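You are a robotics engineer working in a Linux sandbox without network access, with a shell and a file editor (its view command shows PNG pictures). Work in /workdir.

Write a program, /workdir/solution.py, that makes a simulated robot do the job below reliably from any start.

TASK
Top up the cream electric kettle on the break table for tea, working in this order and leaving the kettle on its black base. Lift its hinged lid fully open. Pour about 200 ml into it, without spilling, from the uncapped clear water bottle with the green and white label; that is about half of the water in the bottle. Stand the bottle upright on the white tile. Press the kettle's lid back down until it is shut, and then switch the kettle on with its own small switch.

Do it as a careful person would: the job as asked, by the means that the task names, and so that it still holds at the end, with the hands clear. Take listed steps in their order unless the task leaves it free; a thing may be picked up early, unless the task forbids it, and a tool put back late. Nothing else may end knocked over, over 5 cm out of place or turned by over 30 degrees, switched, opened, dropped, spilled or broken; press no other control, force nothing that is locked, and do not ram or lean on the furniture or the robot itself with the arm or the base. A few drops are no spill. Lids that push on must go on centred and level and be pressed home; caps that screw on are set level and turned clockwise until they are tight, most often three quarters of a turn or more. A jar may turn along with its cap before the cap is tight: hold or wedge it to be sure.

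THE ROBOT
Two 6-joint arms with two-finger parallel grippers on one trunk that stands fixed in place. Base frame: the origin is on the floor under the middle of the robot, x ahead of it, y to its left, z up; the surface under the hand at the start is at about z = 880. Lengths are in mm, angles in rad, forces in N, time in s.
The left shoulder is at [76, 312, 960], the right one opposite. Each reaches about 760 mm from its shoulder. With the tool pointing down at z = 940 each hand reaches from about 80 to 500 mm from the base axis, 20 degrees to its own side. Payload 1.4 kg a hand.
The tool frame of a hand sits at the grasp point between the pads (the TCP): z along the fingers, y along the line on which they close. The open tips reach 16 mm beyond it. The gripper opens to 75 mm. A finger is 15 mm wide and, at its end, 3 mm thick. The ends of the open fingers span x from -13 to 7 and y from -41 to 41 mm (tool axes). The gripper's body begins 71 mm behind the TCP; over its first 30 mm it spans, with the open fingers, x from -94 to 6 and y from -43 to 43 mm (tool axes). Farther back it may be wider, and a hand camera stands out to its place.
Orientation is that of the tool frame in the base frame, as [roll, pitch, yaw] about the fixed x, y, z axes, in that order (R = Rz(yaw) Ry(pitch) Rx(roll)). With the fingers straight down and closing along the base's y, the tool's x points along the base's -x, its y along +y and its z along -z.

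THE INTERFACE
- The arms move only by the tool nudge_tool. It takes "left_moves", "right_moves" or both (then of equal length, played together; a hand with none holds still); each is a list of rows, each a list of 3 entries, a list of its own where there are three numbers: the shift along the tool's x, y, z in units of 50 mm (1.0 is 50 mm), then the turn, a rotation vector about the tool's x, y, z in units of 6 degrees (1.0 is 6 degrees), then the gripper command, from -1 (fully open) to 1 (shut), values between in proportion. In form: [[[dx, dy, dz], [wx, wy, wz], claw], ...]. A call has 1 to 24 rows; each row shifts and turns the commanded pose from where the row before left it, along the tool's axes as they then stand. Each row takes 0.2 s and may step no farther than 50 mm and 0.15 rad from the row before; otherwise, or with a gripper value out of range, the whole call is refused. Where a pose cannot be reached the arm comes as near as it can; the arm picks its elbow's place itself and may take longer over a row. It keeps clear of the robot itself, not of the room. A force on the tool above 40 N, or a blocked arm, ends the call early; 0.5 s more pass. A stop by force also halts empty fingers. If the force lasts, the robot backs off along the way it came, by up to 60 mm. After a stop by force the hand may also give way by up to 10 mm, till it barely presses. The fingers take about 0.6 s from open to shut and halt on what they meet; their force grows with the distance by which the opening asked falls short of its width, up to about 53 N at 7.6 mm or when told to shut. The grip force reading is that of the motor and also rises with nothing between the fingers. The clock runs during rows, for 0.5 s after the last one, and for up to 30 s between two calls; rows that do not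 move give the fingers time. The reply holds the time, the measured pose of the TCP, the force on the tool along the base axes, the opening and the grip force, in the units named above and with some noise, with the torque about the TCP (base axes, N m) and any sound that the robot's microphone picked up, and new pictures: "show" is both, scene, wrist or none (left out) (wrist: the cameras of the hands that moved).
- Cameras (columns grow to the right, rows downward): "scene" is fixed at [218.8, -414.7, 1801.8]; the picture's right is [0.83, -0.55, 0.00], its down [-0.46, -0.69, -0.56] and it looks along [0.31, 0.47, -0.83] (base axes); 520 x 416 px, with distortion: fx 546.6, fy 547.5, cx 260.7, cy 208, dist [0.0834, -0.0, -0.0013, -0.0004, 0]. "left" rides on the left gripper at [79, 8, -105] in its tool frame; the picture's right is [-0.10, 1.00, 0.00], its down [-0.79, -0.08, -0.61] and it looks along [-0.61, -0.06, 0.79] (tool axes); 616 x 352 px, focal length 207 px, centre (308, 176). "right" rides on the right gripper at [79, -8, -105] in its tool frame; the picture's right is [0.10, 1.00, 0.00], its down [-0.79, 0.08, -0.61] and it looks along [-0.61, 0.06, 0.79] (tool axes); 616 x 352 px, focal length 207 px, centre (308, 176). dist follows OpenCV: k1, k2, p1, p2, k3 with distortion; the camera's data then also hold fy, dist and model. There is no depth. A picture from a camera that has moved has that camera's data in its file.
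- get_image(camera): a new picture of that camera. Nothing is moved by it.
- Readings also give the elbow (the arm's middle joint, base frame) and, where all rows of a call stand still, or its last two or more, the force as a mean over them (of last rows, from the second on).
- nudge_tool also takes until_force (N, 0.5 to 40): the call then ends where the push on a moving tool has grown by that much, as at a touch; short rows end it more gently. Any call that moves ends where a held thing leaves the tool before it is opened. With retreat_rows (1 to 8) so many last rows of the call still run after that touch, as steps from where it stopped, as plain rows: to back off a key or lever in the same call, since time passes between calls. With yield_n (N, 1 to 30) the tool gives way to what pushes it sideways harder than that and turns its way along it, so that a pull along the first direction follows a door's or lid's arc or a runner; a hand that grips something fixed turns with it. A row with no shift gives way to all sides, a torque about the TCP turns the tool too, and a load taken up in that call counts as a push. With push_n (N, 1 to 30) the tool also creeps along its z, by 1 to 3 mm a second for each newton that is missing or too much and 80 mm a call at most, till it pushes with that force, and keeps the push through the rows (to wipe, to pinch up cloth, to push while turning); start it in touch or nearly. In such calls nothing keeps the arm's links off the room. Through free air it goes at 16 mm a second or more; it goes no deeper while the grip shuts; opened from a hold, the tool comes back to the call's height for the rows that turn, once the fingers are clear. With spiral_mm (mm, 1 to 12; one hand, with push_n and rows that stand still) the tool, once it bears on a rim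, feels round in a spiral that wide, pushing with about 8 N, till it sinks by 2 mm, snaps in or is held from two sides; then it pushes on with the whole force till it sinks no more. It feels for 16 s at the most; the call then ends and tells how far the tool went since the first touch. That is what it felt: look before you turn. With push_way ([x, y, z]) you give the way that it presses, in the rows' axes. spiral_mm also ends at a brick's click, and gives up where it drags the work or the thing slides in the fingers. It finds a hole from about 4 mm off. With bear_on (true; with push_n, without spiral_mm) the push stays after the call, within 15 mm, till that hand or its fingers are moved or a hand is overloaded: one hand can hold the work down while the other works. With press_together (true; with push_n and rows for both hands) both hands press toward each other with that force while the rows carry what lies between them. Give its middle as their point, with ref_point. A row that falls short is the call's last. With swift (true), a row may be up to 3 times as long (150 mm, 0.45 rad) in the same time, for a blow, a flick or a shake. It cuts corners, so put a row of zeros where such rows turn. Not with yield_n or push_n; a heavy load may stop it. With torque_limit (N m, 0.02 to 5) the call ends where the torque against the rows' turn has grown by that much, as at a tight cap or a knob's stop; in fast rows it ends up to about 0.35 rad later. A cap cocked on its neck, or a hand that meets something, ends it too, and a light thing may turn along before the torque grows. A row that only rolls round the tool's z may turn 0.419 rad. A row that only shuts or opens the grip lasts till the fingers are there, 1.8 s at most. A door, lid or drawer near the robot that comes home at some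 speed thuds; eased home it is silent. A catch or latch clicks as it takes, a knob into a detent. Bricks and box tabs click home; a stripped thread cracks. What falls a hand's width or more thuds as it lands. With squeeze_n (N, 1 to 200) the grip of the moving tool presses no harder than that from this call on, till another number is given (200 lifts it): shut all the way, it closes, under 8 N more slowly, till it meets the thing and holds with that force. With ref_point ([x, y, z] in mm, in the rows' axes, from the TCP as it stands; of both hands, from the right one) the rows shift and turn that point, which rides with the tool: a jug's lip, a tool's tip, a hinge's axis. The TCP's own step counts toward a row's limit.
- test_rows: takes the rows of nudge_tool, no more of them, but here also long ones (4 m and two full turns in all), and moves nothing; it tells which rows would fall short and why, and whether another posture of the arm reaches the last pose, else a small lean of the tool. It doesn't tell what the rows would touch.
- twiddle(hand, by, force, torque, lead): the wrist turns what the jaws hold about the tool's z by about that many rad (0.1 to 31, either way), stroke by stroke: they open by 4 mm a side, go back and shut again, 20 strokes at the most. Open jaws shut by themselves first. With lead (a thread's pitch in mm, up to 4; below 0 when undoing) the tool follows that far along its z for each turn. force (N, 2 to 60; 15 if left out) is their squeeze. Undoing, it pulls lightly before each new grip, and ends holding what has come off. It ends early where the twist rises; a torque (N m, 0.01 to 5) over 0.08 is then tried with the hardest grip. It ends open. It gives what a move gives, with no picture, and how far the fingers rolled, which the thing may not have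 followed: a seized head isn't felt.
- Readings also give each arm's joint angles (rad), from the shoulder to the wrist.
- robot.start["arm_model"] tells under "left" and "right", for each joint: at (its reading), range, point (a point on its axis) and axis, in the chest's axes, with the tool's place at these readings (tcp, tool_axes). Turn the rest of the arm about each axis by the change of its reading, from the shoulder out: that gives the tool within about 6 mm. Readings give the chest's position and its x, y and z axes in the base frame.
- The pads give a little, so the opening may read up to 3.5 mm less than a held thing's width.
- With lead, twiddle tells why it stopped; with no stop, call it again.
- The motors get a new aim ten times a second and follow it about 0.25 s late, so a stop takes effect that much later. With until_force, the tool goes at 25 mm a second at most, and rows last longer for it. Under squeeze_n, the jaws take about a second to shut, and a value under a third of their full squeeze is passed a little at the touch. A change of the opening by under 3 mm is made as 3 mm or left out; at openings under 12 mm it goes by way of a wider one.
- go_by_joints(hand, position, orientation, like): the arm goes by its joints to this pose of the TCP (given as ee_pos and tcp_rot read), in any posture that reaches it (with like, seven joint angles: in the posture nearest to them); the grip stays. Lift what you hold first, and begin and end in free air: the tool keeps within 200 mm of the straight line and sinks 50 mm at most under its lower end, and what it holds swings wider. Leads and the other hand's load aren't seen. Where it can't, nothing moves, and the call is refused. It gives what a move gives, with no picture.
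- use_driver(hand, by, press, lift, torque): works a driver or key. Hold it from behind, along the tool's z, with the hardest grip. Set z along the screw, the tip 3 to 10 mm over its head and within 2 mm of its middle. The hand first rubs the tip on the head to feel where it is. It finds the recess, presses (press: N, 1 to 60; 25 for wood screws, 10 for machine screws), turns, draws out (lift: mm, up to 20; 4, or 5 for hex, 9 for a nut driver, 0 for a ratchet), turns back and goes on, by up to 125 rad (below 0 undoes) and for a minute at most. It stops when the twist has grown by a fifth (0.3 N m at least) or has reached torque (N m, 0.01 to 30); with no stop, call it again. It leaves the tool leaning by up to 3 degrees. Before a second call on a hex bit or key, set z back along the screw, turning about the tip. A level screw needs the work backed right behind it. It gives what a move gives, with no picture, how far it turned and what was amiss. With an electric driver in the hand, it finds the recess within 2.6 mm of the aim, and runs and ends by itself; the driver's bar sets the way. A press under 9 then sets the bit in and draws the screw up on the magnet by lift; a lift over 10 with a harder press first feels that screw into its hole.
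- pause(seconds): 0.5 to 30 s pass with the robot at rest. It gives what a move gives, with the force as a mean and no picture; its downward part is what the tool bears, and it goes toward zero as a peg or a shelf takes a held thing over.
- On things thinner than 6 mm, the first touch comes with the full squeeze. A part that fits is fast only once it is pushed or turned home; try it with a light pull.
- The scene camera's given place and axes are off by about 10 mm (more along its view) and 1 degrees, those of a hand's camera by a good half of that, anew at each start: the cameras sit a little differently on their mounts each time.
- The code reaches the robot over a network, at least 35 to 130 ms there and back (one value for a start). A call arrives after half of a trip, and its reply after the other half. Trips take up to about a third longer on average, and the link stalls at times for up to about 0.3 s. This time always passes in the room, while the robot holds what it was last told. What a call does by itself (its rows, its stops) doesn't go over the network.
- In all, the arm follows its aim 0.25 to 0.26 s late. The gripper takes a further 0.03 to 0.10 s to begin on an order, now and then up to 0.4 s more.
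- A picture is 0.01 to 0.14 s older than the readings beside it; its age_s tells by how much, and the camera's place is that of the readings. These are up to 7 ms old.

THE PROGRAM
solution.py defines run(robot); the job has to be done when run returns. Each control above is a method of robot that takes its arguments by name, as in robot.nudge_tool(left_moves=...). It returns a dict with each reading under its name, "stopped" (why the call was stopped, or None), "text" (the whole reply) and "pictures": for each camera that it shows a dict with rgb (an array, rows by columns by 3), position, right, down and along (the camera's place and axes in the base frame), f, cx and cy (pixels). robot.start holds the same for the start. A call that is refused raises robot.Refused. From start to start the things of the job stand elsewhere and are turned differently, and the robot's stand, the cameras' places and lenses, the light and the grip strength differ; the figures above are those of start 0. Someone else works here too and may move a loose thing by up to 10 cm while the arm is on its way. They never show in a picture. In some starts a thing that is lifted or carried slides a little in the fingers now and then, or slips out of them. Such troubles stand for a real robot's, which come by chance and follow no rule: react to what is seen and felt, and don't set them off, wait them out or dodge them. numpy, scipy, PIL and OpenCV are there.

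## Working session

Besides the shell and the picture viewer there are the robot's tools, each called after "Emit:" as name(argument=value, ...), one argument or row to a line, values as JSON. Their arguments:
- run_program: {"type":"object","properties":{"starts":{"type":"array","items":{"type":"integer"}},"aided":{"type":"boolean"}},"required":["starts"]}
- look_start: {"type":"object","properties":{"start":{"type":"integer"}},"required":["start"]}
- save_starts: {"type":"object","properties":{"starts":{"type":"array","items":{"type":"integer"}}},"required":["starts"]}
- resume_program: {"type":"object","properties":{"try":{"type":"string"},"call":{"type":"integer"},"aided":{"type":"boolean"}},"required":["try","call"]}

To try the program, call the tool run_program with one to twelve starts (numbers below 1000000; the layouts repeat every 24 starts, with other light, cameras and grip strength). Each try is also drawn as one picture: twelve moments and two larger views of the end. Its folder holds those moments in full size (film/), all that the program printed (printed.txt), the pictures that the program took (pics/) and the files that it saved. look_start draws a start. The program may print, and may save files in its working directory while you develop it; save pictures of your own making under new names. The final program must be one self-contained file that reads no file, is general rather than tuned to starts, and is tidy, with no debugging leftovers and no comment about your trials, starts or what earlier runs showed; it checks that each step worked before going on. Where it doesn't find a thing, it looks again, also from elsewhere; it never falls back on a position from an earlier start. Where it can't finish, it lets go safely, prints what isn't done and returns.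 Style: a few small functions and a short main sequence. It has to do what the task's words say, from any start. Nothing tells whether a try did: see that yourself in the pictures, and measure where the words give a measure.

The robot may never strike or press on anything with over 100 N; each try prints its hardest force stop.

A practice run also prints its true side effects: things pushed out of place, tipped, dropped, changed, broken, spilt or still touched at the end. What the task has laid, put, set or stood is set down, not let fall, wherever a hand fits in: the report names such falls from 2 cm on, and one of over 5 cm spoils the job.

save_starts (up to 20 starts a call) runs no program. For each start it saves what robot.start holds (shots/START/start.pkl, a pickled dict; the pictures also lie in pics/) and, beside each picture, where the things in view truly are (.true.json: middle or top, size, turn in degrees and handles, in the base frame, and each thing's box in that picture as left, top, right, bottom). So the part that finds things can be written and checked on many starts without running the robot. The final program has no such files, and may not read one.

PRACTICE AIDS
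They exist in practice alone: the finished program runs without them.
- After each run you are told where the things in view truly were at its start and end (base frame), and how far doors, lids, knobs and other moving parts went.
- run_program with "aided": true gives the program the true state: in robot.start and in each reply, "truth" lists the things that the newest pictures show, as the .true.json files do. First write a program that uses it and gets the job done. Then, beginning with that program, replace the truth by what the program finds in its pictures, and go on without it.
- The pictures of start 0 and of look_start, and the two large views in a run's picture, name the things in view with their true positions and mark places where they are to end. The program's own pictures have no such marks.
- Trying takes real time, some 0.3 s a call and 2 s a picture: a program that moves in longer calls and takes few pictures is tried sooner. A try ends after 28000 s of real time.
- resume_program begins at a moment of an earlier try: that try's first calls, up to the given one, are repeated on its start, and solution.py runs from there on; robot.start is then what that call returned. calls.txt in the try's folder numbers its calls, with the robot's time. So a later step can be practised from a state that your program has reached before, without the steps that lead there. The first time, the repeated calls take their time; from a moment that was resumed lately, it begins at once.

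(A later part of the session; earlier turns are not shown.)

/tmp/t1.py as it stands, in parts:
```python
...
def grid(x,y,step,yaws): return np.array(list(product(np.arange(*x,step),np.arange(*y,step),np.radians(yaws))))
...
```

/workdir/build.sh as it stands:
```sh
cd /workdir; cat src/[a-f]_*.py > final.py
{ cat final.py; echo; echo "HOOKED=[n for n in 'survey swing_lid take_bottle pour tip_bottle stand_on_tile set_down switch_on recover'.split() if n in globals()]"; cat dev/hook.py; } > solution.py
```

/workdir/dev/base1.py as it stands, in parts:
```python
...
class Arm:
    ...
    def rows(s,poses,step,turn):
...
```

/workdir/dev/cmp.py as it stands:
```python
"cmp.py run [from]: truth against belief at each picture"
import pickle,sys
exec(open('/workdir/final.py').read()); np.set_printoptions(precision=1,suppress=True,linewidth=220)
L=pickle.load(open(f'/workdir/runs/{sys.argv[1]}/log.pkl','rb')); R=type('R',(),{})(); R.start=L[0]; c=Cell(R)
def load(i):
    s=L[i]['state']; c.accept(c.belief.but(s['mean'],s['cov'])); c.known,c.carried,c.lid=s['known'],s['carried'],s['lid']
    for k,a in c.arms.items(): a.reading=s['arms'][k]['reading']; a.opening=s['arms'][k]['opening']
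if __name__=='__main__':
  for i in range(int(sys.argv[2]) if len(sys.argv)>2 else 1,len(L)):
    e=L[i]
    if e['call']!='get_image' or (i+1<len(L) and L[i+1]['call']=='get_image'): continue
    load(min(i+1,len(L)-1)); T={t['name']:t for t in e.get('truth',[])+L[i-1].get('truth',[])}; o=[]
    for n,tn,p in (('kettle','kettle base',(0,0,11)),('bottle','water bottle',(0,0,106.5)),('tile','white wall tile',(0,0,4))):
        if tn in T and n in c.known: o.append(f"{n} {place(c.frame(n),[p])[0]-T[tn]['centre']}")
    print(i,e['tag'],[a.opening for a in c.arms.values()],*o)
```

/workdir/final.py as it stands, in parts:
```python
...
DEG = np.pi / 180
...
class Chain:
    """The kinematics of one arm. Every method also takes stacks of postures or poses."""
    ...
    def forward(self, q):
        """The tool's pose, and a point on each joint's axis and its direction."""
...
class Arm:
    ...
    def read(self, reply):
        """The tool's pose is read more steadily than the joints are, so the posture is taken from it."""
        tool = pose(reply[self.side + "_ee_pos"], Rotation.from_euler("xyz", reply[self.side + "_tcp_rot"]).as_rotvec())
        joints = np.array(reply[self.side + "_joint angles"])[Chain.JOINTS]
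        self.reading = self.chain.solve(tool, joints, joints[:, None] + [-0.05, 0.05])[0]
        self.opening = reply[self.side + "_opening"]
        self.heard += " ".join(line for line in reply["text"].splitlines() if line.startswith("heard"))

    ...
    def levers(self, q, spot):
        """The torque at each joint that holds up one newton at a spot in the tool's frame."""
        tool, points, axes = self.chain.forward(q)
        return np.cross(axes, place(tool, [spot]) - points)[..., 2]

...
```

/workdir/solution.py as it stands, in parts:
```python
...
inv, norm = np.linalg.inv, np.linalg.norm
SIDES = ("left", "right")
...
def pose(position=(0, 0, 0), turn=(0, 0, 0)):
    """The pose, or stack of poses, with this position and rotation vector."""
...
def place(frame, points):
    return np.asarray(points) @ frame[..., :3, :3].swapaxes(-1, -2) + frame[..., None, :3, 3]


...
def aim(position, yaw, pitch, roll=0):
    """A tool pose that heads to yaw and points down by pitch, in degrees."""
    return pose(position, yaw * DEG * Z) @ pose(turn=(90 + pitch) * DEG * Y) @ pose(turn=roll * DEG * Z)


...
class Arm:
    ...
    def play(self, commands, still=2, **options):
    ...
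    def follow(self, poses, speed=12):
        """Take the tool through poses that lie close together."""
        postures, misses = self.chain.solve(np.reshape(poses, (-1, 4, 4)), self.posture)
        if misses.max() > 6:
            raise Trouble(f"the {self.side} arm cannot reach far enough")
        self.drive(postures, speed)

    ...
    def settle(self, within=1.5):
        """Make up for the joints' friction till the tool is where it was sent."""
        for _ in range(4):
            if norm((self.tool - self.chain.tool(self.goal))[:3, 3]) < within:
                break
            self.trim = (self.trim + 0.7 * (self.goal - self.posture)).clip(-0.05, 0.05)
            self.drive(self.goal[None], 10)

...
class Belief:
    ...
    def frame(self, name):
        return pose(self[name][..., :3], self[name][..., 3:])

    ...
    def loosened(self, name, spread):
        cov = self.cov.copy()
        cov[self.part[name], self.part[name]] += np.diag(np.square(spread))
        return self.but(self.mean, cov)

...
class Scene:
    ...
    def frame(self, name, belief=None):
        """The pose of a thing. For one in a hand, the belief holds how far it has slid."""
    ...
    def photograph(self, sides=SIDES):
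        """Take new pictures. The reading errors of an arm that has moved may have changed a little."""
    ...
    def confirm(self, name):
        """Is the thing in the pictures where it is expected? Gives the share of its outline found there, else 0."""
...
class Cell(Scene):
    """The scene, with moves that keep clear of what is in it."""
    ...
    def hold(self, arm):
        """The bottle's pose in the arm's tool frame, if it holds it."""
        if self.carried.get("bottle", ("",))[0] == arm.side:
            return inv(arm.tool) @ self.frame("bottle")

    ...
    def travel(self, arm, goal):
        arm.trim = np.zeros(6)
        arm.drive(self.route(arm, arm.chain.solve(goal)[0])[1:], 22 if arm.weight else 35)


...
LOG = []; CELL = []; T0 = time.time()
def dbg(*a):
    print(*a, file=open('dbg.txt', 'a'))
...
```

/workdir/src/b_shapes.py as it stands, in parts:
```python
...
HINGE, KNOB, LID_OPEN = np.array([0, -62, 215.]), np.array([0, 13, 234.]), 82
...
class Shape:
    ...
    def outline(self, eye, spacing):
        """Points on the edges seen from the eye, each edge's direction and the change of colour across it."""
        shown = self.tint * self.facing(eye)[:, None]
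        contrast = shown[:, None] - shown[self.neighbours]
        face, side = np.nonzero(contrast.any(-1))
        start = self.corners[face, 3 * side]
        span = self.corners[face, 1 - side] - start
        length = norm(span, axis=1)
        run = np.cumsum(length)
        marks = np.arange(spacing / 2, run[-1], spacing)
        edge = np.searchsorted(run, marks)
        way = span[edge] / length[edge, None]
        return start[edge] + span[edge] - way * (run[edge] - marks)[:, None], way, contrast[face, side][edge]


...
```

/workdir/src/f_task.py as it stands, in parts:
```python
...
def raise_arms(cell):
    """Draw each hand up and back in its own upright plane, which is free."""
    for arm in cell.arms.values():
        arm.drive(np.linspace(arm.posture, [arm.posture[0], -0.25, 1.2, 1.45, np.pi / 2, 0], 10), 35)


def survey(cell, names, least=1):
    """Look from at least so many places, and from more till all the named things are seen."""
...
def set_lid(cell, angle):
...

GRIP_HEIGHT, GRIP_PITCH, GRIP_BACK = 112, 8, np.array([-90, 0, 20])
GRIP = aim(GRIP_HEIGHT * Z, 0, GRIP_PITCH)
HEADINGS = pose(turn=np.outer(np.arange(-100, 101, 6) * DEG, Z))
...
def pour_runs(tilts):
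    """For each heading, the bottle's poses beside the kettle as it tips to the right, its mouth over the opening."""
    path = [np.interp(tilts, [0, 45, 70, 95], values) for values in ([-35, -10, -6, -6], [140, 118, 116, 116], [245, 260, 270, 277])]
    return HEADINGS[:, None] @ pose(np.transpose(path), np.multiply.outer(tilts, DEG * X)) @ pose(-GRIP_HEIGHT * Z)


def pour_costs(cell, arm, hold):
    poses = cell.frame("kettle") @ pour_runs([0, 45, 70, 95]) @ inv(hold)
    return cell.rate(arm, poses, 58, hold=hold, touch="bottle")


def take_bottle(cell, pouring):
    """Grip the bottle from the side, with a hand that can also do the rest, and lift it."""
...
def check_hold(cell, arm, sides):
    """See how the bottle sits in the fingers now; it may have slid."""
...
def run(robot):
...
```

```bash
cd /workdir; cat > /tmp/w.py <<'E'
import sys; sys.argv=['',sys.argv[1]]; __name__='x'
exec(open('/workdir/dev/cmp.py').read()); np.set_printoptions(precision=2)
a=c.arms['right']
for i in list(range(49,76)):
    if L[i]['call']=='get_image': continue
    load(i+1); s=L[i+1]['state']['arms']['right']; print(i,L[i]['call'],'cmd-read deg',(s['command']-s['reading'])/DEG,'w %.2f'%s['weight'],'trim',s['trim']/DEG,'F',L[i].get('right_mean force'),L[i]['right_moment'])
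print(a.levers(a.posture,np.array([40,0,5.])))
# retention
prof=np.array([(28.3,0),(32.4,6),(32.4,128.5),(25.8,152),(19.4,170),(15,188),(15,213)])
g=np.mgrid[-33:33:1.,-33:33:1.,0.5:213:1.].reshape(3,-1).T+[.5,.5,0]
for wall in (0.5,1.5):
  ins=g[np.hypot(g[:,0],g[:,1])<np.interp(g[:,2],prof[:,1],prof[:,0])-wall]
  for lip in (10.5,13.5):
    print(wall,lip,len(ins)/1e3,(ins[:,2]<138).sum()/1e3,[int((ins[:,2]*np.cos(t*DEG)-ins[:,0]*np.sin(t*DEG)<213*np.cos(t*DEG)-lip*np.sin(t*DEG)).sum()/1e3) for t in (65,71,75,79,82,85,89,95)])
E
python3 /tmp/w.py 011_start1
```

```text
49 nudge_tool cmd-read deg [-0.34 -1.17 -1.73 -5.38 -0.6  -0.13] w 4.20 trim [0. 0. 0. 0. 0. 0.] F [-9.87, -2.61, -7.44] [0.05, -0.07, -0.04]
52 nudge_tool cmd-read deg [-0.3  -1.43 -1.24 -6.56 -0.48 -0.09] w 4.20 trim [0. 0. 0. 0. 0. 0.] F [-5.64, -1.5, -5.65] [-0.03, 0.07, 0.0]
53 nudge_tool cmd-read deg [-0.31 -1.41 -1.32 -5.2  -0.42  0.05] w 4.20 trim [0. 0. 0. 0. 0. 0.] F [-1.67, -0.23, -3.94] [0.05, -0.08, 0.02]
54 nudge_tool cmd-read deg [-0.23 -1.39 -1.5  -6.26 -0.26  0.09] w 4.20 trim [0. 0. 0. 0. 0. 0.] F [-3.74, -0.99, -4.81] [-0.01, 0.08, 0.01]
55 nudge_tool cmd-read deg [-0.26 -1.4  -1.48 -5.46 -0.47  0.05] w 4.20 trim [0. 0. 0. 0. 0. 0.] F [-7.17, -1.94, -6.83] [-0.01, -0.07, -0.02]
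56 nudge_tool cmd-read deg [-0.28 -1.56 -1.08 -6.51 -0.36  0.08] w 4.20 trim [0. 0. 0. 0. 0. 0.] F [-2.84, -0.61, -3.99] [-0.02, 0.07, 0.02]
57 nudge_tool cmd-read deg [-0.22 -1.56 -1.26 -4.81 -0.39  0.05] w 4.20 trim [0. 0. 0. 0. 0. 0.] F [-0.35, -0.02, -3.7] [-0.01, -0.03, -0.02]
58 nudge_tool cmd-read deg [-0.22 -1.56 -1.31 -6.46 -0.3   0.09] w 4.20 trim [0. 0. 0. 0. 0. 0.] F [-7.15, -2.09, -6.51] [-0.05, 0.04, 0.02]
59 nudge_tool cmd-read deg [-0.24 -1.67 -1.03 -5.45 -0.39  0.04] w 4.20 trim [0. 0. 0. 0. 0. 0.] F [-7.53, -2.27, -6.97] [0.01, -0.08, -0.05]
60 nudge_tool cmd-read deg [-0.45 -0.97 -1.9  -5.12 -0.87  1.8 ] w 4.20 trim [-0.32  0.73 -0.38  0.03 -0.4   0.24] F [-9.88, -1.19, -6.85] [-0.16, -0.06, 0.01]
61 nudge_tool cmd-read deg [-0.25 -1.37 -1.41 -5.37 -0.56  1.64] w 4.20 trim [-0.32  0.73 -0.38  0.03 -0.4   0.24] F [-13.69, -1.63, -8.71] [-0.18, -0.06, -0.07]
62 nudge_tool cmd-read deg [-0.36 -1.96  0.18 -6.33 -0.61  2.6 ] w 3.86 trim [-0.32  0.73 -0.38  0.03 -0.4   0.24] F [-9.98, -0.74, -6.43] [-0.14, -0.05, -0.04]
63 nudge_tool cmd-read deg [-0.45 -1.87 -1.46 -4.78 -0.74  2.75] w 3.26 trim [-0.32  0.73 -0.38  0.03 -0.4   0.24] F [3.84, 0.95, -2.11] [-0.19, -0.04, 0.01]
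64 nudge_tool cmd-read deg [-0.44 -2.14 -1.1  -5.45 -0.73  2.55] w 3.26 trim [-0.32  0.73 -0.38  0.03 -0.4   0.24] F [-2.71, 0.07, -5.31] [-0.17, -0.08, 0.0]
65 pause cmd-read deg [-0.41 -2.06 -1.23 -5.28 -0.75  2.61] w 3.26 trim [-0.32  0.73 -0.38  0.03 -0.4   0.24] F [-1.74, 0.05, -4.96] [-0.16, -0.1, 0.01]
66 nudge_tool cmd-read deg [ 0.06 -1.37 -2.51 -3.66 -0.27  1.25] w 3.26 trim [-0.32  0.73 -0.38  0.03 -0.4   0.24] F [-4.04, -1.15, -6.15] [-0.12, -0.13, 0.03]
67 nudge_tool cmd-read deg [ 0.16 -3.28 -0.29 -5.6   0.22 -0.17] w 3.26 trim [-0.32  0.73 -0.38  0.03 -0.4   0.24] F [8.01, 1.65, -2.48] [0.05, 0.03, 0.05]
68 nudge_tool cmd-read deg [ 0.12 -3.   -0.83 -6.11  0.29 -0.11] w 3.26 trim [-0.32  0.73 -0.38  0.03 -0.4   0.24] F [4.79, 1.15, -3.19] [0.02, 0.09, 0.0]
69 nudge_tool cmd-read deg [ 0.05 -2.86 -0.94 -4.51  0.14 -0.13] w 3.26 trim [-0.32  0.73 -0.38  0.03 -0.4   0.24] F [4.52, 1.23, -3.57] [0.05, 0.0, 0.01]
70 nudge_tool cmd-read deg [ 0.07 -2.81 -1.1  -5.23  0.17 -0.05] w 3.26 trim [-0.32  0.73 -0.38  0.03 -0.4   0.24] F [8.73, 2.24, -1.43] [0.06, 0.07, 0.03]
71 nudge_tool cmd-read deg [ 0.02 -2.94 -0.51 -5.52  0.18 -0.05] w 3.26 trim [-0.32  0.73 -0.38  0.03 -0.4   0.24] F [-2.93, -1.32, -6.23] [0.04, -0.04, 0.04]
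72 nudge_tool cmd-read deg [ 0.1  -2.77 -0.92 -5.75  0.32 -0.04] w 3.26 trim [-0.32  0.73 -0.38  0.03 -0.4   0.24] F [2.21, 0.45, -3.64] [-0.01, 0.04, 0.01]
73 nudge_tool cmd-read deg [ 0.06 -2.86 -0.61 -4.91  0.23  0.2 ] w 3.26 trim [-0.32  0.73 -0.38  0.03 -0.4   0.24] F [2.07, 0.11, -4.22] [0.02, -0.05, 0.05]
74 nudge_tool cmd-read deg [-0.01 -2.79 -0.85 -5.65 -0.15  0.08] w 3.26 trim [-0.32  0.73 -0.38  0.03 -0.4   0.24] F [4.49, 1.42, -3.01] [-0.02, 0.06, 0.03]
75 nudge_tool cmd-read deg [ 0.02 -2.92 -0.36 -5.5  -0.08  0.11] w 3.26 trim [-0.32  0.73 -0.38  0.03 -0.4   0.24] F [-3.86, -1.47, -6.57] [0.04, -0.07, 0.05]
[   0.   -651.81 -471.85 -223.18   -1.22    0.49]
0.5 10.5 528.84 436.236 [506, 482, 452, 397, 334, 264, 168, 46]
0.5 13.5 528.84 436.236 [497, 467, 432, 368, 302, 230, 136, 26]
1.5 10.5 493.18 409.352 [474, 452, 425, 374, 314, 246, 154, 38]
1.5 13.5 493.18 409.352 [466, 439, 406, 347, 283, 214, 124, 20]
```

```bash
cd /workdir; python3 - <<'E'
p='src/b_shapes.py'; s=open(p).read()
s=s.replace("marks = np.arange(spacing / 2, run[-1], spacing)","marks = np.arange(spacing / 2, length.sum() - 1e-6, spacing)")
open(p,'w').write(s)
p='src/f_task.py'; s=open(p).read()
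s=s.replace("GRIP = aim(GRIP_HEIGHT * Z, 0, GRIP_PITCH)","GRIP = aim((6, 0, GRIP_HEIGHT), 0, GRIP_PITCH)")
s=s.replace("GRIP_HEIGHT, GRIP_PITCH, GRIP_BACK = 112, 8, np.array([-90, 0, 20])","GRIP_HEIGHT, GRIP_PITCH, GRIP_BACK = 110, 8, np.array([-95, 0, 20])")
s=s.replace("([-35, -10, -6, -6], [140, 118, 116, 116], [245, 260, 270, 277])","([-38, -14, -10, -10], [145, 128, 126, 126], [245, 262, 276, 284])")
open(p,'w').write(s)
E
cat > dev/exp1.py <<'E'
def samples(arm, prof, still, n=4, both=True):
    rest, out = arm.command, []
    for way in (1, -1) * n:
        arm.play(rest + np.outer(prof, [0, 0, 0, way * DEG, 0, 0]), still=still); out.append((rest - arm.reading)[3])
    out = np.array(out) * arm.STIFFNESS[3] / arm.levers(arm.posture, place(CELL[0].hold(arm), [60 * Z])[0])[3] / 9.81e-3
    dbg('   W', 'mean %.0f' % out.mean(), 'sd %.1f %.1f' % (out[::2].std(ddof=1), out[1::2].std(ddof=1)), out.round().astype(int))
PROFILES = dict(A=([1.5, 2.5, 1.9, 1.25, .6, 0], 3), B=(np.r_[.7, 1.5, 2, np.linspace(2, 0, 14)], 0),
                C=(np.r_[1, 2, 1, 0, -1, -1.6, -.8, .4, 1.2, .6, -.3, -.9, -.4, .3, .65, .3, -.2, -.45, -.2, .15, .25, 0], 1),
                E=(np.r_[.5, 1.2, 1.8, 2, 2, 2 * (.5 + .5 * np.cos(np.linspace(0, np.pi, 18)))], 1))
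def _run(robot):
    cell = Cell(robot); cell.poured = 0
    raise_arms(cell); survey(cell, ["kettle", "tile", "bottle"], 4); set_lid(cell, LID_OPEN); arm = take_bottle(cell, True)
    check_hold(cell, arm, [arm.side]); heading = pour_costs(cell, arm, cell.hold(arm)).argmin()
    cell.travel(arm, cell.frame("kettle") @ pour_runs([0])[heading, 0] @ inv(cell.hold(arm)))
    check_hold(cell, arm, SIDES)
    for k, p in PROFILES.items(): dbg(k); samples(arm, *p, n=6)
    def move(start, end, speed):
        h = pose(place(cell.hold(arm), [213 * Z])[0] - place(inv(GRIP), [213 * Z])[0]) @ inv(GRIP)
        arm.follow(cell.frame("kettle") @ pour_runs(np.linspace(start, end, 6))[heading] @ inv(h), speed)
    def look():
        cell.belief = cell.belief.loosened("bottle", [4, 0.5, 4, DEG, 2 * DEG, 2 * DEG]); cell.photograph(); cell.confirm("kettle"); cell.confirm("bottle")
        dbg('   TILT', np.arccos(cell.frame("bottle")[2, 2]) / DEG, [(t['tilt'], t['foot_top_z']) for e in LOG[-2:] for t in e.get('truth', []) if t['name'] == 'water bottle'])
    for tilt in (76, 80, 83, 86, 89, 92, 100):
        move(0, 55, 30); arm.settle(4); move(55, tilt - 6, 10); move(tilt - 6, tilt, 4)
        arm.read(robot.pause(seconds=6)); look()
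        move(tilt, tilt - 20, 20); move(tilt - 20, 0, 30); look()
        samples(arm, *PROFILES['E'], n=4); samples(arm, *PROFILES['C'], n=2)
        arm.weight = np.interp(tilt + 3, [75, 95, 100], [4, .5, .15])
E
sh build.sh; cat dev/exp1.py >> solution.py; export OMP_NUM_THREADS=1; python3 /tmp/plan.py 1 0
```

```text
1 R y-4 p-2 j3 1.3 c36/36 | R y8 p7 j3 2.5 c48/44 | R y19 p7 j3 1.0 c41/32 | R y2 p7 j3 2.5 c40/40 | R y-2 p4 j3 1.3 c11/11 | R y29 p41 j3 1.0 c40/40 worst 29 11s
0 R y15 p-2 j3 1.5 c14/14 | R y25 p7 j3 2.4 c35/35 | R y20 p7 j3 1.0 c41/32 | R y31 p7 j3 2.4 c40/40 | R y2 p5 j3 1.5 c14/14 | R y12 p41 j3 1.4 c43/43 worst 17 9s
```

Emit:
run_program(
  starts=[11,0],
  aided=true,
)

```text
start 11: the program ran to its end; ended at 967 s after 264 calls; force stops 0; side effects: water is still touched; picture: runs/012_start11/film.png
truly, at the start (base frame, mm): kettle lid middle [721.0, -155.0, 1095.0], turned to -0.0 degrees (shut 0.0, open 82.0); water bottle middle [524.0, -68.0, 986.0], turned -76.0 degrees; kettle middle [720.0, -183.0, 994.0], turned -90.0 degrees; white wall tile middle [366.0, -132.0, 884.0], turned 63.0 degrees; kettle switch middle [623.0, -208.0, 918.0], turned to 0.0 degrees (shut 0.0, open 14.0); teaspoon middle [450.0, 470.0, 887.0], turned -170.0 degrees; enamel mug middle [440.0, 320.0, 920.0], turned -120.0 degrees; microwave door middle [328.0, -544.0, 1021.0], turned to 0.0 degrees (shut 0.0, open 100.0); kettle base middle [720.0, -152.0, 891.0], turned -90.0 degrees; microwave cord middle [785.0, -380.0, 909.0]; enamel mug middle [440.0, 180.0, 920.0], turned -180.0 degrees; microwave plug middle [878.0, -330.0, 1050.0], turned -90.0 degrees; ham sandwich middle [600.0, 530.0, 898.0]; dish towel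 middle [613.0, 397.0, 881.0], its own corners [[543.0, 501.0, 881.0], [537.0, 304.0, 881.0], [675.0, 296.0, 881.0], [682.0, 493.0, 881.0]], 100% lying open; kettle cord middle [849.0, -94.0, 919.0]; paper cup middle [620.0, 100.0, 936.0], turned -180.0 degrees
truly, at the end (base frame, mm): kettle lid middle [720.0, -206.0, 1152.0], turned to 81.8 degrees (shut 0.0, open 82.0); water bottle middle [664.0, -18.0, 1127.0], turned -87.0 degrees; kettle middle [720.0, -184.0, 994.0], turned -90.0 degrees; white wall tile middle [366.0, -132.0, 884.0], turned 63.0 degrees; kettle switch middle [623.0, -208.0, 918.0], turned to 0.0 degrees (shut 0.0, open 14.0); kettle plug middle [878.0, -60.0, 1050.0], turned -90.0 degrees; paper cup middle [620.0, 100.0, 936.0], turned -180.0 degrees; kettle base middle [720.0, -152.0, 891.0], turned -90.0 degrees; kettle cord middle [849.0, -94.0, 919.0]; lid middle [780.0, 120.0, 886.0], turned -180.0 degrees; enamel mug middle [440.0, 180.0, 920.0], turned -180.0 degrees; enamel mug middle [440.0, 320.0, 920.0], turned -120.0 degrees; radio tuning knob middle [741.0, 301.0, 936.0], turned to 0.0 degrees (shut 0.0, open 270.0); microwave plug middle [878.0, -330.0, 1050.0], turned -90.0 degrees; radio volume knob middle [741.0, 348.0, 936.0], turned to 0.0 degrees (shut 0.0, open 270.0); microwave cord middle [785.0, -380.0, 909.0]
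truly, parts that move: kettle lid turns from 0 (shut) to 82 (open) degrees: -0 at the start, -0 to 82 on the way, 81.8 at the end; kettle switch turns from 0 (shut) to 14 (open) degrees: 0 at the start, 0 to 0 on the way, 0 at the end; microwave door turns from 0 (shut) to 100 (open) degrees: 0 at the start, 0 to 0 on the way, 0 at the end; pantry cabinet left door turns from 0 (shut) to 100 (open) degrees: 0 at the start, 0 to 0 on the way, 0 at the end; radio tuning knob turns from 0 (shut) to 270 (open) degrees: 0 at the start, 0 to 0 on the way, 0 at the end; radio volume knob turns from 0 (shut) to 270 (open) degrees: 0 at the start, 0 to 0 on the way, 0 at the end

start 0: the program ran to its end; ended at 98 s after 40 calls; force stops 0; side effects: none; picture: runs/012_start0/film.png
truly, at the start (base frame, mm): kettle lid middle [721.0, -105.0, 1095.0], turned to -0.0 degrees (shut 0.0, open 82.0); water bottle middle [568.0, -82.0, 986.0], turned -78.0 degrees; kettle middle [720.0, -133.0, 994.0], turned -90.0 degrees; white wall tile middle [433.0, -68.0, 884.0], turned -130.0 degrees; kettle switch middle [623.0, -158.0, 918.0], turned to 0.0 degrees (shut 0.0, open 14.0); teaspoon middle [450.0, 520.0, 887.0], turned -170.0 degrees; enamel mug middle [440.0, 370.0, 920.0], turned -120.0 degrees; microwave door middle [328.0, -494.0, 1021.0], turned to 0.0 degrees (shut 0.0, open 100.0); enamel mug middle [440.0, 230.0, 920.0], turned -180.0 degrees; kettle base middle [720.0, -102.0, 891.0], turned -90.0 degrees; dish towel middle [613.0, 447.0, 881.0], its own corners [[543.0, 551.0, 881.0], [537.0, 354.0, 881.0], [675.0, 346.0, 881.0], [682.0, 543.0, 881.0]], 100% lying open; ham sandwich middle [600.0, 580.0, 898.0]; microwave cord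 middle [785.0, -330.0, 909.0]; paper cup middle [620.0, 150.0, 936.0], turned -180.0 degrees
truly, at the end (base frame, mm): kettle lid middle [721.0, -105.0, 1095.0], turned to -0.0 degrees (shut 0.0, open 82.0); water bottle middle [568.0, -82.0, 986.0], turned -78.0 degrees; kettle middle [720.0, -133.0, 994.0], turned -91.0 degrees; white wall tile middle [433.0, -68.0, 884.0], turned -130.0 degrees; kettle switch middle [623.0, -156.0, 918.0], turned to 0.0 degrees (shut 0.0, open 14.0); enamel mug middle [440.0, 230.0, 920.0], turned -180.0 degrees; microwave door middle [328.0, -494.0, 1021.0], turned to 0.0 degrees (shut 0.0, open 100.0); enamel mug middle [440.0, 370.0, 920.0], turned -120.0 degrees; paper cup middle [620.0, 150.0, 936.0], turned -180.0 degrees
truly, parts that move: kettle lid turns from 0 (shut) to 82 (open) degrees: -0 at the start, -0 to 82 on the way, -0 at the end; kettle switch turns from 0 (shut) to 14 (open) degrees: 0 at the start, 0 to 0 on the way, 0 at the end; microwave door turns from 0 (shut) to 100 (open) degrees: 0 at the start, 0 to 0 on the way, 0 at the end
, line 1067, in _run
    raise_arms(cell); survey(cell, ["kettle", "tile", "bottle"], 4); set_lid(cell, LID_OPEN); arm = take_bottle(cell, True)
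                                                                     ~~~~~~~^^^^^^^^^^^^^^^^
  File "solution.py", line 806, in set_lid
    raise Trouble("the lid is not seen " + ("open" if angle else "shut"))
<run_path>.Trouble: the lid is not seen open
```

```bash
cd /workdir; sed -n '/== take_bottle/,$p' runs/012_start11/dbg.txt | grep -v "follow\|settle\|fit kettle" | cut -c1-150; echo; sed -n '/== swing_lid/,/Trace/p' runs/012_start0/dbg.txt | cut -c1-150; python3 dev/cmp.py 012_start0
```

```text
== take_bottle call 42 real 80
  42 set_grip 74.9
  42 route r to [ 445.  -99. 1010.] q [0.5, -0.12, 2.49, -0.67, 1.61, 0.01] clear [140.   35.7] min 36
      fit bottle lr  0.34 [525.4 -59.  879.5] [0. 0. 0.]
      fit bottle lr r5 0.36 [526.1 -58.2 879.5] [ 0. -0.  0.]
      fit bottle lr r5 0.15 [ 480.2 -168.7  879.7] [0. 0. 0.]
      fit bottle lr r5 0.13 [ 452.8 -172.5  880.9] [0. 0. 0.]
      fit bottle lr r5 0.18 [613.1 115.1 879.3] [0. 0. 0.]
  45 find bottle True [525.4 -59.  879.5] [0. 0. 0.]
      fit bottle r  0.27 [525.3 -58.5 879.5] [0. 0. 0.]
  51 set_grip 56.6
      fit bottle r  0.18 [ 2.3 -0.1 10.3] [-0.  -1.7  0.1]
  53 route r to [ 654.   -8. 1125.] q [0.52, 0.67, 1.0, 0.04, 1.82, 0.04] clear [19.7 41.2] min 20
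      fit bottle lr  0.24 [-1.  -0.1 11.8] [-0.1 -5.8  0.2]
A
   W mean 369 sd 17.8 22.9 [436 328 434 356 419 307 413 340 391 311 400 295]
B
   W mean 364 sd 14.2 27.7 [389 343 398 327 359 361 382 314 367 351 381 393]
C
   W mean 353 sd 16.4 15.4 [377 348 358 359 368 366 331 351 356 353 345 321]
E
   W mean 338 sd 17.1 13.0 [363 292 367 316 379 296 363 306 408 309 376 280]
      fit bottle lr  0.25 [-1.8  0.  12. ] [-0.1 -6.7  0.8]
   TILT 76.81339541325936 [(76, [1098.0, 1223.0]), (76, [1098.0, 1223.0])]
      fit bottle lr  0.24 [-1.8 -0.2 11.9] [-0.2 -6.9  0.6]
   TILT 5.512164641741611 [(2, [995.0, 1210.0]), (2, [995.0, 1210.0])]
   W mean 346 sd 19.6 17.8 [391 324 347 346 373 329 355 302]
   W mean 336 sd 4.0 4.4 [351 321 345 327]
      fit bottle lr  0.26 [-2.4  0.  12.1] [-0.1 -7.6  1. ]
   TILT 80.85181263597848 [(80, [1100.0, 1213.0]), (80, [1100.0, 1213.0])]
      fit bottle lr  0.25 [-1.8 -0.5 11.7] [-0.4 -7.1  0.5]
   TILT 7.255057164291205 [(1, [1007.0, 1222.0]), (1, [1007.0, 1222.0])]
   W mean 286 sd 12.0 15.2 [321 235 332 267 314 267 303 251]
   W mean 289 sd 7.9 12.5 [299 294 288 276]
      fit bottle lr  0.26 [-2.2 -0.2 11.7] [-0.5 -7.5  0.5]
   TILT 83.06418117570085 [(82, [1105.0, 1209.0]), (82, [1105.0, 1209.0])]
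      fit bottle lr  0.24 [-2.  -0.5 11.7] [-0.6 -7.3  0.5]
   TILT 6.843387524424581 [(1, [1003.0, 1218.0]), (1, [1003.0, 1218.0])]
   W mean 235 sd 9.5 24.0 [262 181 275 230 282 180 263 208]
   W mean 235 sd 15.0 17.6 [240 252 219 227]
      fit bottle lr  0.25 [-2.2  0.4 11.9] [-0.4 -7.6  0.3]
   TILT 85.86172272714045 [(85, [1110.0, 1203.0]), (85, [1110.0, 1203.0])]
      fit bottle lr  0.24 [-2.   0.  11.8] [-0.7 -7.2  0.5]
   TILT 7.059496674399714 [(1, [1008.0, 1222.0]), (1, [1008.0, 1222.0])]
   W mean 168 sd 20.9 30.5 [202 108 186 180 162 158 208 141]
   W mean 176 sd 37.2 0.8 [209 171 156 169]
      fit bottle lr  0.23 [-3.   1.3 10.8] [-0.4 -9.9  0.2]
   TILT 88.90130077350022 [(89, [1121.0, 1202.0]), (89, [1121.0, 1202.0])]
      fit bottle lr  0.20 [-1.1  1.7  8.7] [-0.7 -9.7 -0.3]
   TILT 9.79967475345785 [(1, [1007.0, 1222.0]), (1, [1007.0, 1222.0])]
   W mean 89 sd 34.1 11.3 [110  49 164  56 104  67  85  74]
   W mean 109 sd 23.8 2.3 [ 95 107 128 104]
      fit bottle lr  0.28 [-4.3  2.   8.3] [ -1.  -14.5   1.8]
   TILT 93.96540895603488 [(92, [1125.0, 1207.0]), (92, [1125.0, 1207.0])]
      fit bottle lr  0.28 [-4.4  2.   8.1] [ -1.1 -14.7   1.5]
   TILT 15.152891631278331 [(1, [1008.0, 1223.0]), (1, [1008.0, 1223.0])]
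   W mean -7 sd 34.0 24.0 [-12 -41  20 -31 -23  12  52 -34]
   W mean -10 sd 11.6 21.6 [ -3 -24 -19   7]
      fit bottle lr  0.31 [-4.6  2.1  7.7] [ -1.4 -15.4   1.4]
   TILT 101.09244653460908 [(100, [1106.0, 1217.0]), (100, [1106.0, 1217.0])]
      fit bottle lr  0.26 [-4.6  2.   7.9] [ -1.7 -15.1   1.4]
   TILT 16.047352223092798 [(1, [1013.0, 1228.0]), (1, [1013.0, 1228.0])]
   W mean -75 sd 36.1 21.6 [ -60 -126  -50  -86   14 -131  -62  -99]
   W mean -64 sd 1.3 5.2 [-57 -76 -55 -69]
end real 1417 errors {'left': array([-1.5,  0.4,  0.1,  2.8, -0.3,  0.8]), 'right': array([ 0.6,  1.1, -0.9, -0.4, -0.7, -2.8])}

== swing_lid call 21 real 40
  20 route r to [ 659.  -98. 1139.] q [0.34, 0.47, 1.43, -0.36, 1.62, -0.0] clear [95.9 15.1] min 15
      fit kettle r  0.49 [732.5 -84.4 879.5] [ 0.  -0.   1.8]
      fit kettle r r36 0.48 [735.3 -87.8 880.9] [ 0.  -0.   0.7]
      fit kettle r r36 0.22 [ 539.8 -106.8  880. ] [-0.   0.   3.4]
      fit kettle r r36 0.00 [600.  50. 880.] [  0.   0. -30.]
      fit kettle r r36 0.07 [811.9 -30.5 880.1] [ 0.   0.  29.8]
  22 find kettle True [732.5 -84.4 879.5] [ 0.  -0.   1.8]
  23 set_grip 43.9
  24 follow r p [ 709.  -77. 1124.] err [-1.5  0.9  5.6] rot [ 0.4 -0.4 -0.3]
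  28 settle r p [ 711.  -78. 1120.] err [-0.3  0.3  1.7] rot [-0.1 -0.1  0.2]
  29 follow r p [ 732.  -71. 1111.] err [-0.3 -0.  -2.5] rot [-0.1 -0.2 -0.1]
  30 settle r p [ 732.  -71. 1112.] err [ 0.4  0.2 -1.3] rot [-0.2  0.1  0. ]
  31 set_grip 23.5
  34 follow r p [ 736. -153. 1171.] err [1.1 8.6 0.2] rot [-0.3 -0.5  1.6]
  35 set_grip 40.1
  36 follow r p [ 676. -186. 1138.] err [  6.1   1.4 -13.9] rot [-0.6  1.8 -0.3]
  36 route r to [ 270. -170. 1185.] q [0.66, -0.26, 1.27, 1.45, 1.8, 0.27] clear [ -3.  108.8] min -3
   >> 37 heard: click
      fit kettle lr  0.60 [733.3 -83.2 879.4] [ 0.  -0.   1.8]
      fit kettle lr r2 0.50 [733.3 -82.9 879.4] [ 0.  -0.   1.8]
      fit kettle lr r2 0.05 [733.3 -83.2 879.4] [ 0.  -0.   1.8]
  40 lid_angle 0
Traceback (most recent call last):
6 survey [74.9, 74.9]
10 survey [74.9, 74.9]
14 survey [74.9, 74.9]
18 survey [74.9, 74.9] bottle [5.6 8.3 0.6] tile [4.4 4.6 0.1]
22 swing_lid [74.9, 74.9] kettle [12.5 17.6 -0.5] bottle [10.3 13.8  0.5] tile [9.2 9.2 0.1]
40 swing_lid [74.9, 40.1] bottle [10.3 13.8  0.5] tile [9.2 9.2 0.1]
```

```bash
cd /workdir; python3 dev/cmp.py 012_start11 42 | cut -c1-150; cat > /tmp/w.py <<'E'
import sys; sys.argv=['',sys.argv[1]]; __name__='x'
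exec(open('/workdir/dev/cmp.py').read()); np.set_printoptions(precision=2)
a=c.arms['right']; rows=[]
for i in range(57,57+49):
    e=L[i]
    if e['call']!='nudge_tool' or len(e['kw']['right_moves'])<9: continue
    load(i+1); s=L[i+1]['state']['arms']['right']; g=(s['command']-s['reading'])/DEG; j=np.array(e['right_joint angles'])[Chain.JOINTS]
    t,p,ax=a.chain.forward(a.reading); F=np.array(e.get('right_mean force') or e['right_ft_force']); M=np.array(e['right_moment'])*1000
    tau=(ax*(M+np.cross(t[:3,3]-p,F))).sum(1)
    rows.append(np.r_[g,(s['command']-j)[3]/DEG,tau[1:4]/a.STIFFNESS[1:4]/DEG])
    if len(rows)<=12 or 24<len(rows)<=36: print(i,rows[-1],e['right_ee_pos'],e['right_tcp_rot'])
E
python3 /tmp/w.py 012_start11
```

```text
45 take_bottle [75.0, 74.9] kettle [ 2.9 11.8 -0.2] bottle [1.4 9.  0. ] tile [ 0.4  5.8 -0.2]
48 take_bottle [75.0, 74.9] kettle [ 2.9 12.2 -0.2] bottle [1.3 9.5 0. ] tile [ 0.4  6.1 -0.3]
53 take_bottle [75.0, 56.6] kettle [ 2.7 12.2 -0.2] bottle [ 0.9 10.  -0.1] tile [ 0.3  6.1 -0.3]
56 take_bottle [75.0, 56.6] kettle [ 2.6 12.  -0.3] bottle [10.6 17.  -0.8] tile [-0.1  5.6 -0.1]
111 take_bottle [75.0, 56.6] kettle [ 2.4 11.6 -0.4] bottle [11.7 13.8  2. ] tile [-0.4  5.4 -0.2]
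115 take_bottle [75.0, 56.6] kettle [ 2.4 11.1 -0.4] bottle [10.5 16.5 -0.1] tile [-0.4  5.2 -0.1]
135 take_bottle [75.0, 56.6] kettle [ 2.3 10.3 -0.4] bottle [15.6 12.5 -3.2] tile [-0.6  4.7 -0.2]
139 take_bottle [75.0, 56.6] kettle [ 2.3 10.1 -0.4] bottle [13.4 14.8 -0.6] tile [-0.6  4.5 -0.1]
157 take_bottle [75.0, 56.6] kettle [ 2.3  9.7 -0.4] bottle [15.9 11.8 -3.7] tile [-0.6  4.3 -0.1]
161 take_bottle [75.0, 56.6] kettle [ 2.3  9.4 -0.4] bottle [13.4 14.8 -1. ] tile [-0.5  4.1 -0.1]
179 take_bottle [75.0, 56.4] kettle [ 2.3  9.3 -0.4] bottle [17.7 11.3 -4.5] tile [-0.5  4.  -0.1]
183 take_bottle [75.0, 56.4] kettle [ 2.3  9.2 -0.4] bottle [13.7 15.3 -1.1] tile [-0.5  3.9 -0.1]
202 take_bottle [75.0, 56.4] kettle [ 2.3  9.1 -0.4] bottle [17.5 10.3 -3.1] tile [-0.5  3.9 -0.1]
206 take_bottle [75.0, 56.4] kettle [ 2.4  9.1 -0.4] bottle [13.  16.6 -0.8] tile [-0.5  3.8 -0.1]
225 take_bottle [75.0, 56.3] kettle [ 2.4  9.  -0.4] bottle [15.5  8.7 -2.2] tile [-0.5  3.7 -0.1]
229 take_bottle [75.0, 56.3] kettle [ 2.3  8.7 -0.4] bottle [10.4 17.4  0.7] tile [-0.5  3.5 -0.1]
248 take_bottle [75.0, 56.0] kettle [ 2.4  8.6 -0.4] bottle [14.8  8.2 -3.1] tile [-0.5  3.5 -0.1]
252 take_bottle [75.0, 56.0] kettle [ 2.4  8.4 -0.4] bottle [10.9 15.6  2. ] tile [-0.4  3.4 -0.1]
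57 [ 0.23 -1.37 -1.55 -5.88  0.54  0.11 -5.87  1.52  1.33  5.68] [655.7, -23.0, 1131.8] [2.822, 1.424, 3.049]
58 [ 0.18 -1.32 -1.62 -4.42  0.42  0.06 -4.5   1.38  1.17  4.71] [657.0, -21.9, 1137.6] [2.707, 1.444, 2.934]
59 [ 0.19 -1.39 -1.59 -5.85  0.51  0.02 -5.87  2.08  2.3  10.93] [655.6, -22.6, 1131.3] [2.815, 1.423, 3.042]
60 [ 0.14 -1.45 -1.37 -4.81  0.12 -0.04 -4.78  2.01  2.27 10.69] [657.1, -22.3, 1136.7] [2.721, 1.44, 2.943]
61 [ 0.16 -1.43 -1.48 -5.65  0.23 -0.05 -5.7   1.34  0.73  2.14] [656.0, -22.7, 1132.7] [2.791, 1.427, 3.014]
62 [ 0.09 -1.37 -1.87 -4.15  0.17  0.06 -4.21  1.23  0.81  2.54] [657.1, -21.6, 1136.1] [2.712, 1.444, 2.936]
63 [ 0.14 -1.48 -1.93 -5.58  0.23 -0.01 -5.47  1.68  0.91  2.59] [655.9, -22.6, 1128.6] [2.826, 1.421, 3.049]
64 [ 0.14 -1.38 -2.2  -4.59  0.25  0.05 -4.61  1.94  1.52  5.81] [656.6, -22.2, 1131.4] [2.775, 1.433, 2.999]
65 [ 0.1  -1.48 -2.05 -5.28  0.18  0.06 -5.18  1.62  1.03  3.43] [656.0, -22.2, 1128.8] [2.822, 1.424, 3.045]
66 [ 0.13 -1.42 -2.42 -4.2   0.23  0.06 -4.27  1.97  1.6   6.18] [657.0, -21.9, 1130.7] [2.766, 1.435, 2.99]
67 [ 0.11 -1.47 -2.17 -5.4   0.36  0.14 -5.3   1.77  1.28  4.91] [655.7, -22.0, 1127.5] [2.843, 1.421, 3.069]
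68 [ 0.09 -1.35 -2.25 -3.97  0.34  0.17 -4.21  1.07  0.16 -1.11] [656.9, -21.2, 1133.8] [2.74, 1.442, 2.967]
81 [ 0.11 -1.52 -1.91 -5.03  0.29  0.07 -4.78  1.55  0.91  2.66] [656.5, -21.8, 1130.5] [2.798, 1.429, 3.023]
82 [ 0.11 -1.48 -2.09 -4.64  0.22  0.13 -4.67  1.57  0.79  2.1 ] [656.8, -21.9, 1131.0] [2.787, 1.433, 3.011]
83 [ 0.16 -1.52 -2.01 -4.78  0.33  0.05 -4.67  1.63  1.18  4.32] [656.9, -22.0, 1130.7] [2.784, 1.431, 3.009]
84 [ 0.21 -1.43 -2.39 -4.79  0.57  0.   -4.9   2.19  2.05  8.78] [656.5, -22.1, 1128.4] [2.797, 1.426, 3.025]
85 [ 0.14 -1.44 -2.26 -4.91  0.44 -0.02 -5.01  1.34  0.79  2.42] [656.2, -21.7, 1128.9] [2.796, 1.426, 3.023]
86 [ 0.2  -1.49 -2.54 -4.88  0.4   0.01 -4.78  1.76  1.22  4.31] [656.5, -22.5, 1126.2] [2.82, 1.422, 3.045]
87 [ 0.22 -1.47 -2.57 -4.41  0.4   0.05 -4.38  1.82  1.53  6.13] [657.1, -22.5, 1128.1] [2.793, 1.429, 3.018]
88 [ 0.29 -1.53 -2.43 -4.69  0.59  0.06 -4.61  2.1   2.02  8.73] [657.2, -22.7, 1127.5] [2.805, 1.426, 3.032]
89 [ 0.38 -1.39 -2.81 -4.75  0.7   0.01 -4.78  2.32  2.05  8.36] [656.9, -23.7, 1125.5] [2.819, 1.421, 3.046]
90 [ 0.29 -1.38 -2.8  -4.71  0.38 -0.07 -4.61  1.21  0.58  1.41] [656.7, -23.6, 1126.0] [2.81, 1.422, 3.033]
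91 [ 0.29 -1.4  -2.5  -4.61  0.36  0.03 -4.5   2.26  1.9   7.55] [657.1, -23.5, 1128.6] [2.796, 1.428, 3.019]
92 [ 0.39 -1.33 -3.29 -4.29  0.59  0.03 -4.21  2.34  1.61  5.62] [657.1, -24.1, 1124.1] [2.819, 1.422, 3.044]
```

```bash
cd /workdir; head -c 900 dev/wan.py; cat > /tmp/w.py <<'E'
import sys; sys.argv=['',sys.argv[1]]; __name__='x'
exec(open('/workdir/dev/cmp.py').read()); np.set_printoptions(precision=2)
import matplotlib; matplotlib.use('Agg'); import matplotlib.pyplot as P
a=c.arms['right']; rows=[]
for i in range(3,len(L)-1):
    e=L[i]
    if e['call']=='get_image' or 'left_moves' in e['kw']: continue
    load(i+1); s=L[i+1]['state']['arms']['right']; g=(s['command']-s['reading'])/DEG
    F=np.array(e.get('right_mean force') or e['right_ft_force']); M=np.array(e['right_moment'])*1000
    t,p,ax=a.chain.forward(a.reading); tau=(ax*(M+np.cross(t[:3,3]-p,F))).sum(1)/a.STIFFNESS/DEG
    rows.append(np.r_[i,g,tau,F,M/1000])
r=np.array(rows); f,ax=P.subplots(6,1,figsize=(14,11))
for j in range(6): ax[j].plot(r[:,0],r[:,1+j],'.-'); ax[j].plot(r[:,0],-r[:,7+j],'r.',ms=3); ax[j].grid()
P.tight_layout(); P.savefig('/tmp/a.png',dpi=80)
E
python3 /tmp/w.py 012_start11
```

```text
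import sys,pickle; sys.path.insert(0,'/workdir/dev')
from kin import *
np.set_printoptions(precision=2,suppress=True,linewidth=170)
L=pickle.load(open(sys.argv[1]+'/log.pkl','rb')); side='right'; k=Kin(L[0],side); G={}
for e in L:
    if 'sg' not in e: continue
    p,R,P,A=k.fk(e['q'],True); tau=np.cross(A,p-P)@np.array(e[side+'_mean force'])/1000+A@np.array(e[side+'_moment'])
    lev=np.cross(A,p-35*np.array([0,0,1])-P)@[0,0,-1]/1000
    G.setdefault(e['tag'],[]).append(np.r_[e['sg'],np.degrees(e['q']-e['qc']),tau[1:4],e[side+'_mean force'][2],lev[1:4]])
for t,v in G.items():
    v=np.array(v); m=v.mean(0); print(t,'dq4',v[:,4],'dq',m[1:7],'tau',m[7:10],'kp',m[7:10]/np.radians(m[2:5]),'Fz %.2f'%m[10],'g',np.radians(m[2:5])*[80,80,10]/m[11:]/9.81*1000)Traceback (most recent call last):
  File "/tmp/w.py", line 3, in <module>
    import matplotlib; matplotlib.use('Agg'); import matplotlib.pyplot as P
    ^^^^^^^^^^^^^^^^^
ModuleNotFoundError: No module named 'matplotlib'
```

View /tmp/a.png

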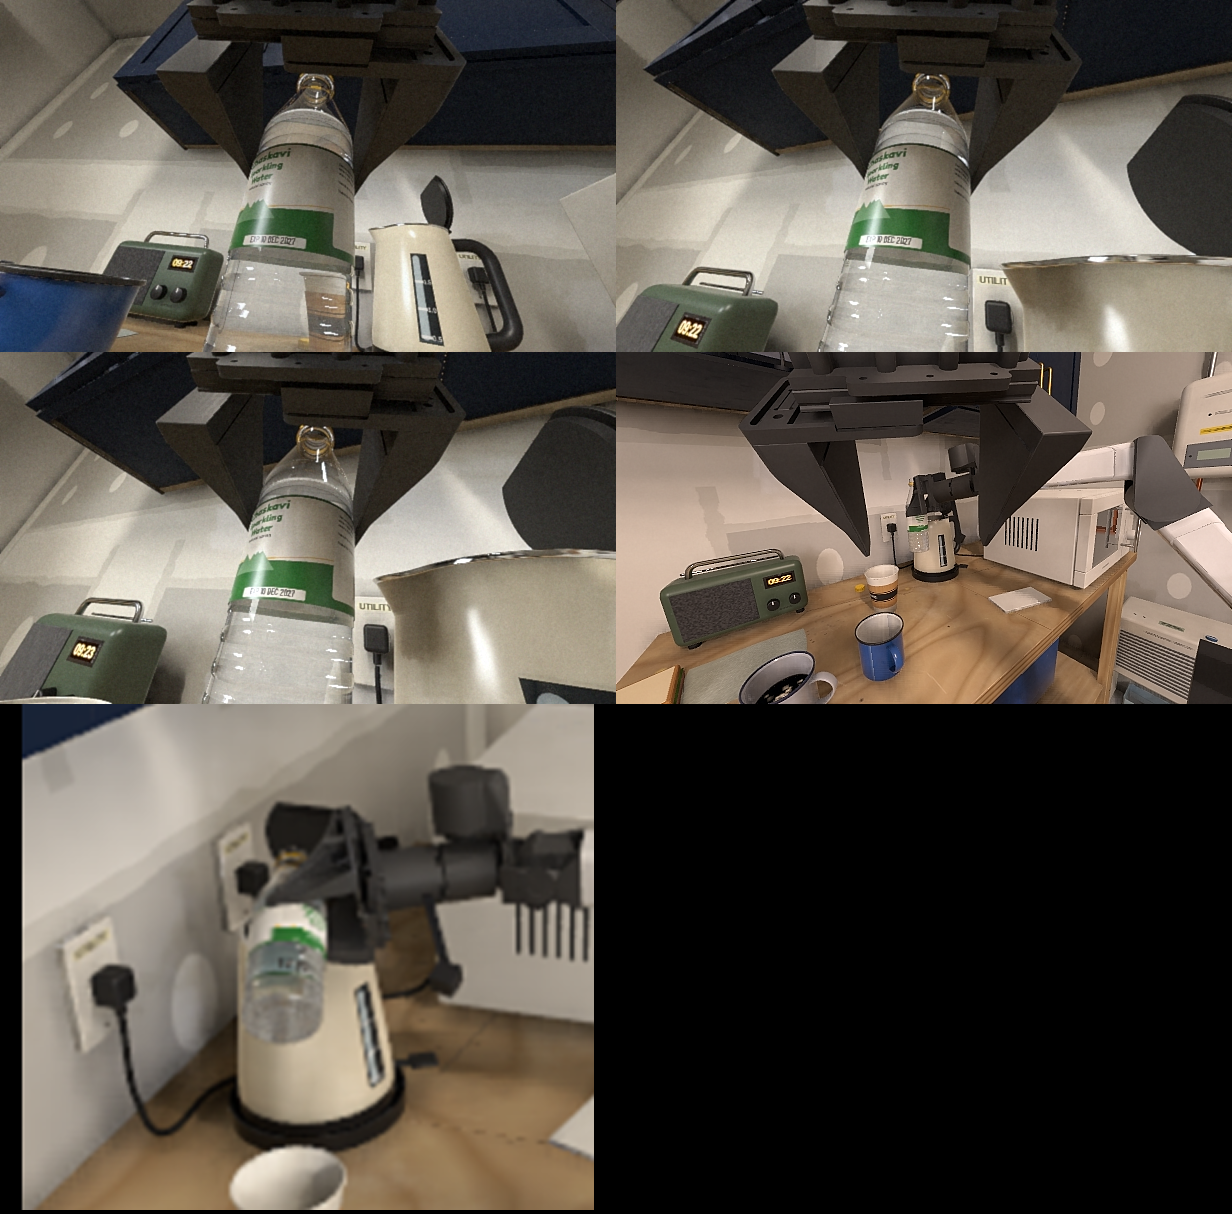

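```bash
cd /workdir; cat > dev/plot.py <<'E'
import cv2,numpy as np
def plot(panels,out,w=1100,h=150):
    ims=[]
    for title,series in panels:
        im=np.full((h,w,3),255,np.uint8); xs=np.concatenate([s[0] for s in series]); ys=np.concatenate([s[1] for s in series]); lo,hi=np.percentile(ys,[.5,99.5]); lo,hi=lo-.1*(hi-lo),hi+.1*(hi-lo)+1e-9
        fx=lambda x:int(40+(x-xs.min())/(np.ptp(xs)+1e-9)*(w-50)); fy=lambda y:int(h-(y-lo)/(hi-lo)*h)
        st=10**np.floor(np.log10((hi-lo)/2)); st*=2 if (hi-lo)/st>9 else 1
        for y in np.arange(np.ceil(lo/st)*st,hi,st): cv2.line(im,(40,fy(y)),(w,fy(y)),(225,225,225)); cv2.putText(im,'%g'%round(y,3),(0,fy(y)+4),0,.35,(0,0,0))
        for x in np.linspace(xs.min(),xs.max(),9): cv2.putText(im,'%.0f'%x,(fx(x)-8,h-3),0,.35,(0,0,0))
        for (x,y),col in zip(series,[(200,0,0),(0,0,230),(0,150,0),(0,150,200)]):
            for a,b in zip(x,y): cv2.circle(im,(fx(a),fy(b)),2,col,-1)
        cv2.putText(im,title,(45,12),0,.45,(0,0,0)); im[-1]=0; ims.append(im)
    cv2.imwrite(out,np.vstack(ims))
E
sed -i '/matplotlib/d; /^r=np.array/,$d' /tmp/w.py; cat >> /tmp/w.py <<'E'
sys.path.insert(0,'/workdir/dev'); from plot import plot
r=np.array(rows); plot([(f'J{j+1}',[(r[:,0],r[:,1+j]),(r[:,0],-r[:,7+j])][:1 if j==3 else 2]) for j in range(6)],'/tmp/a.png')
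E
python3 /tmp/w.py 012_start11 && echo ok
```

```text
ok
```

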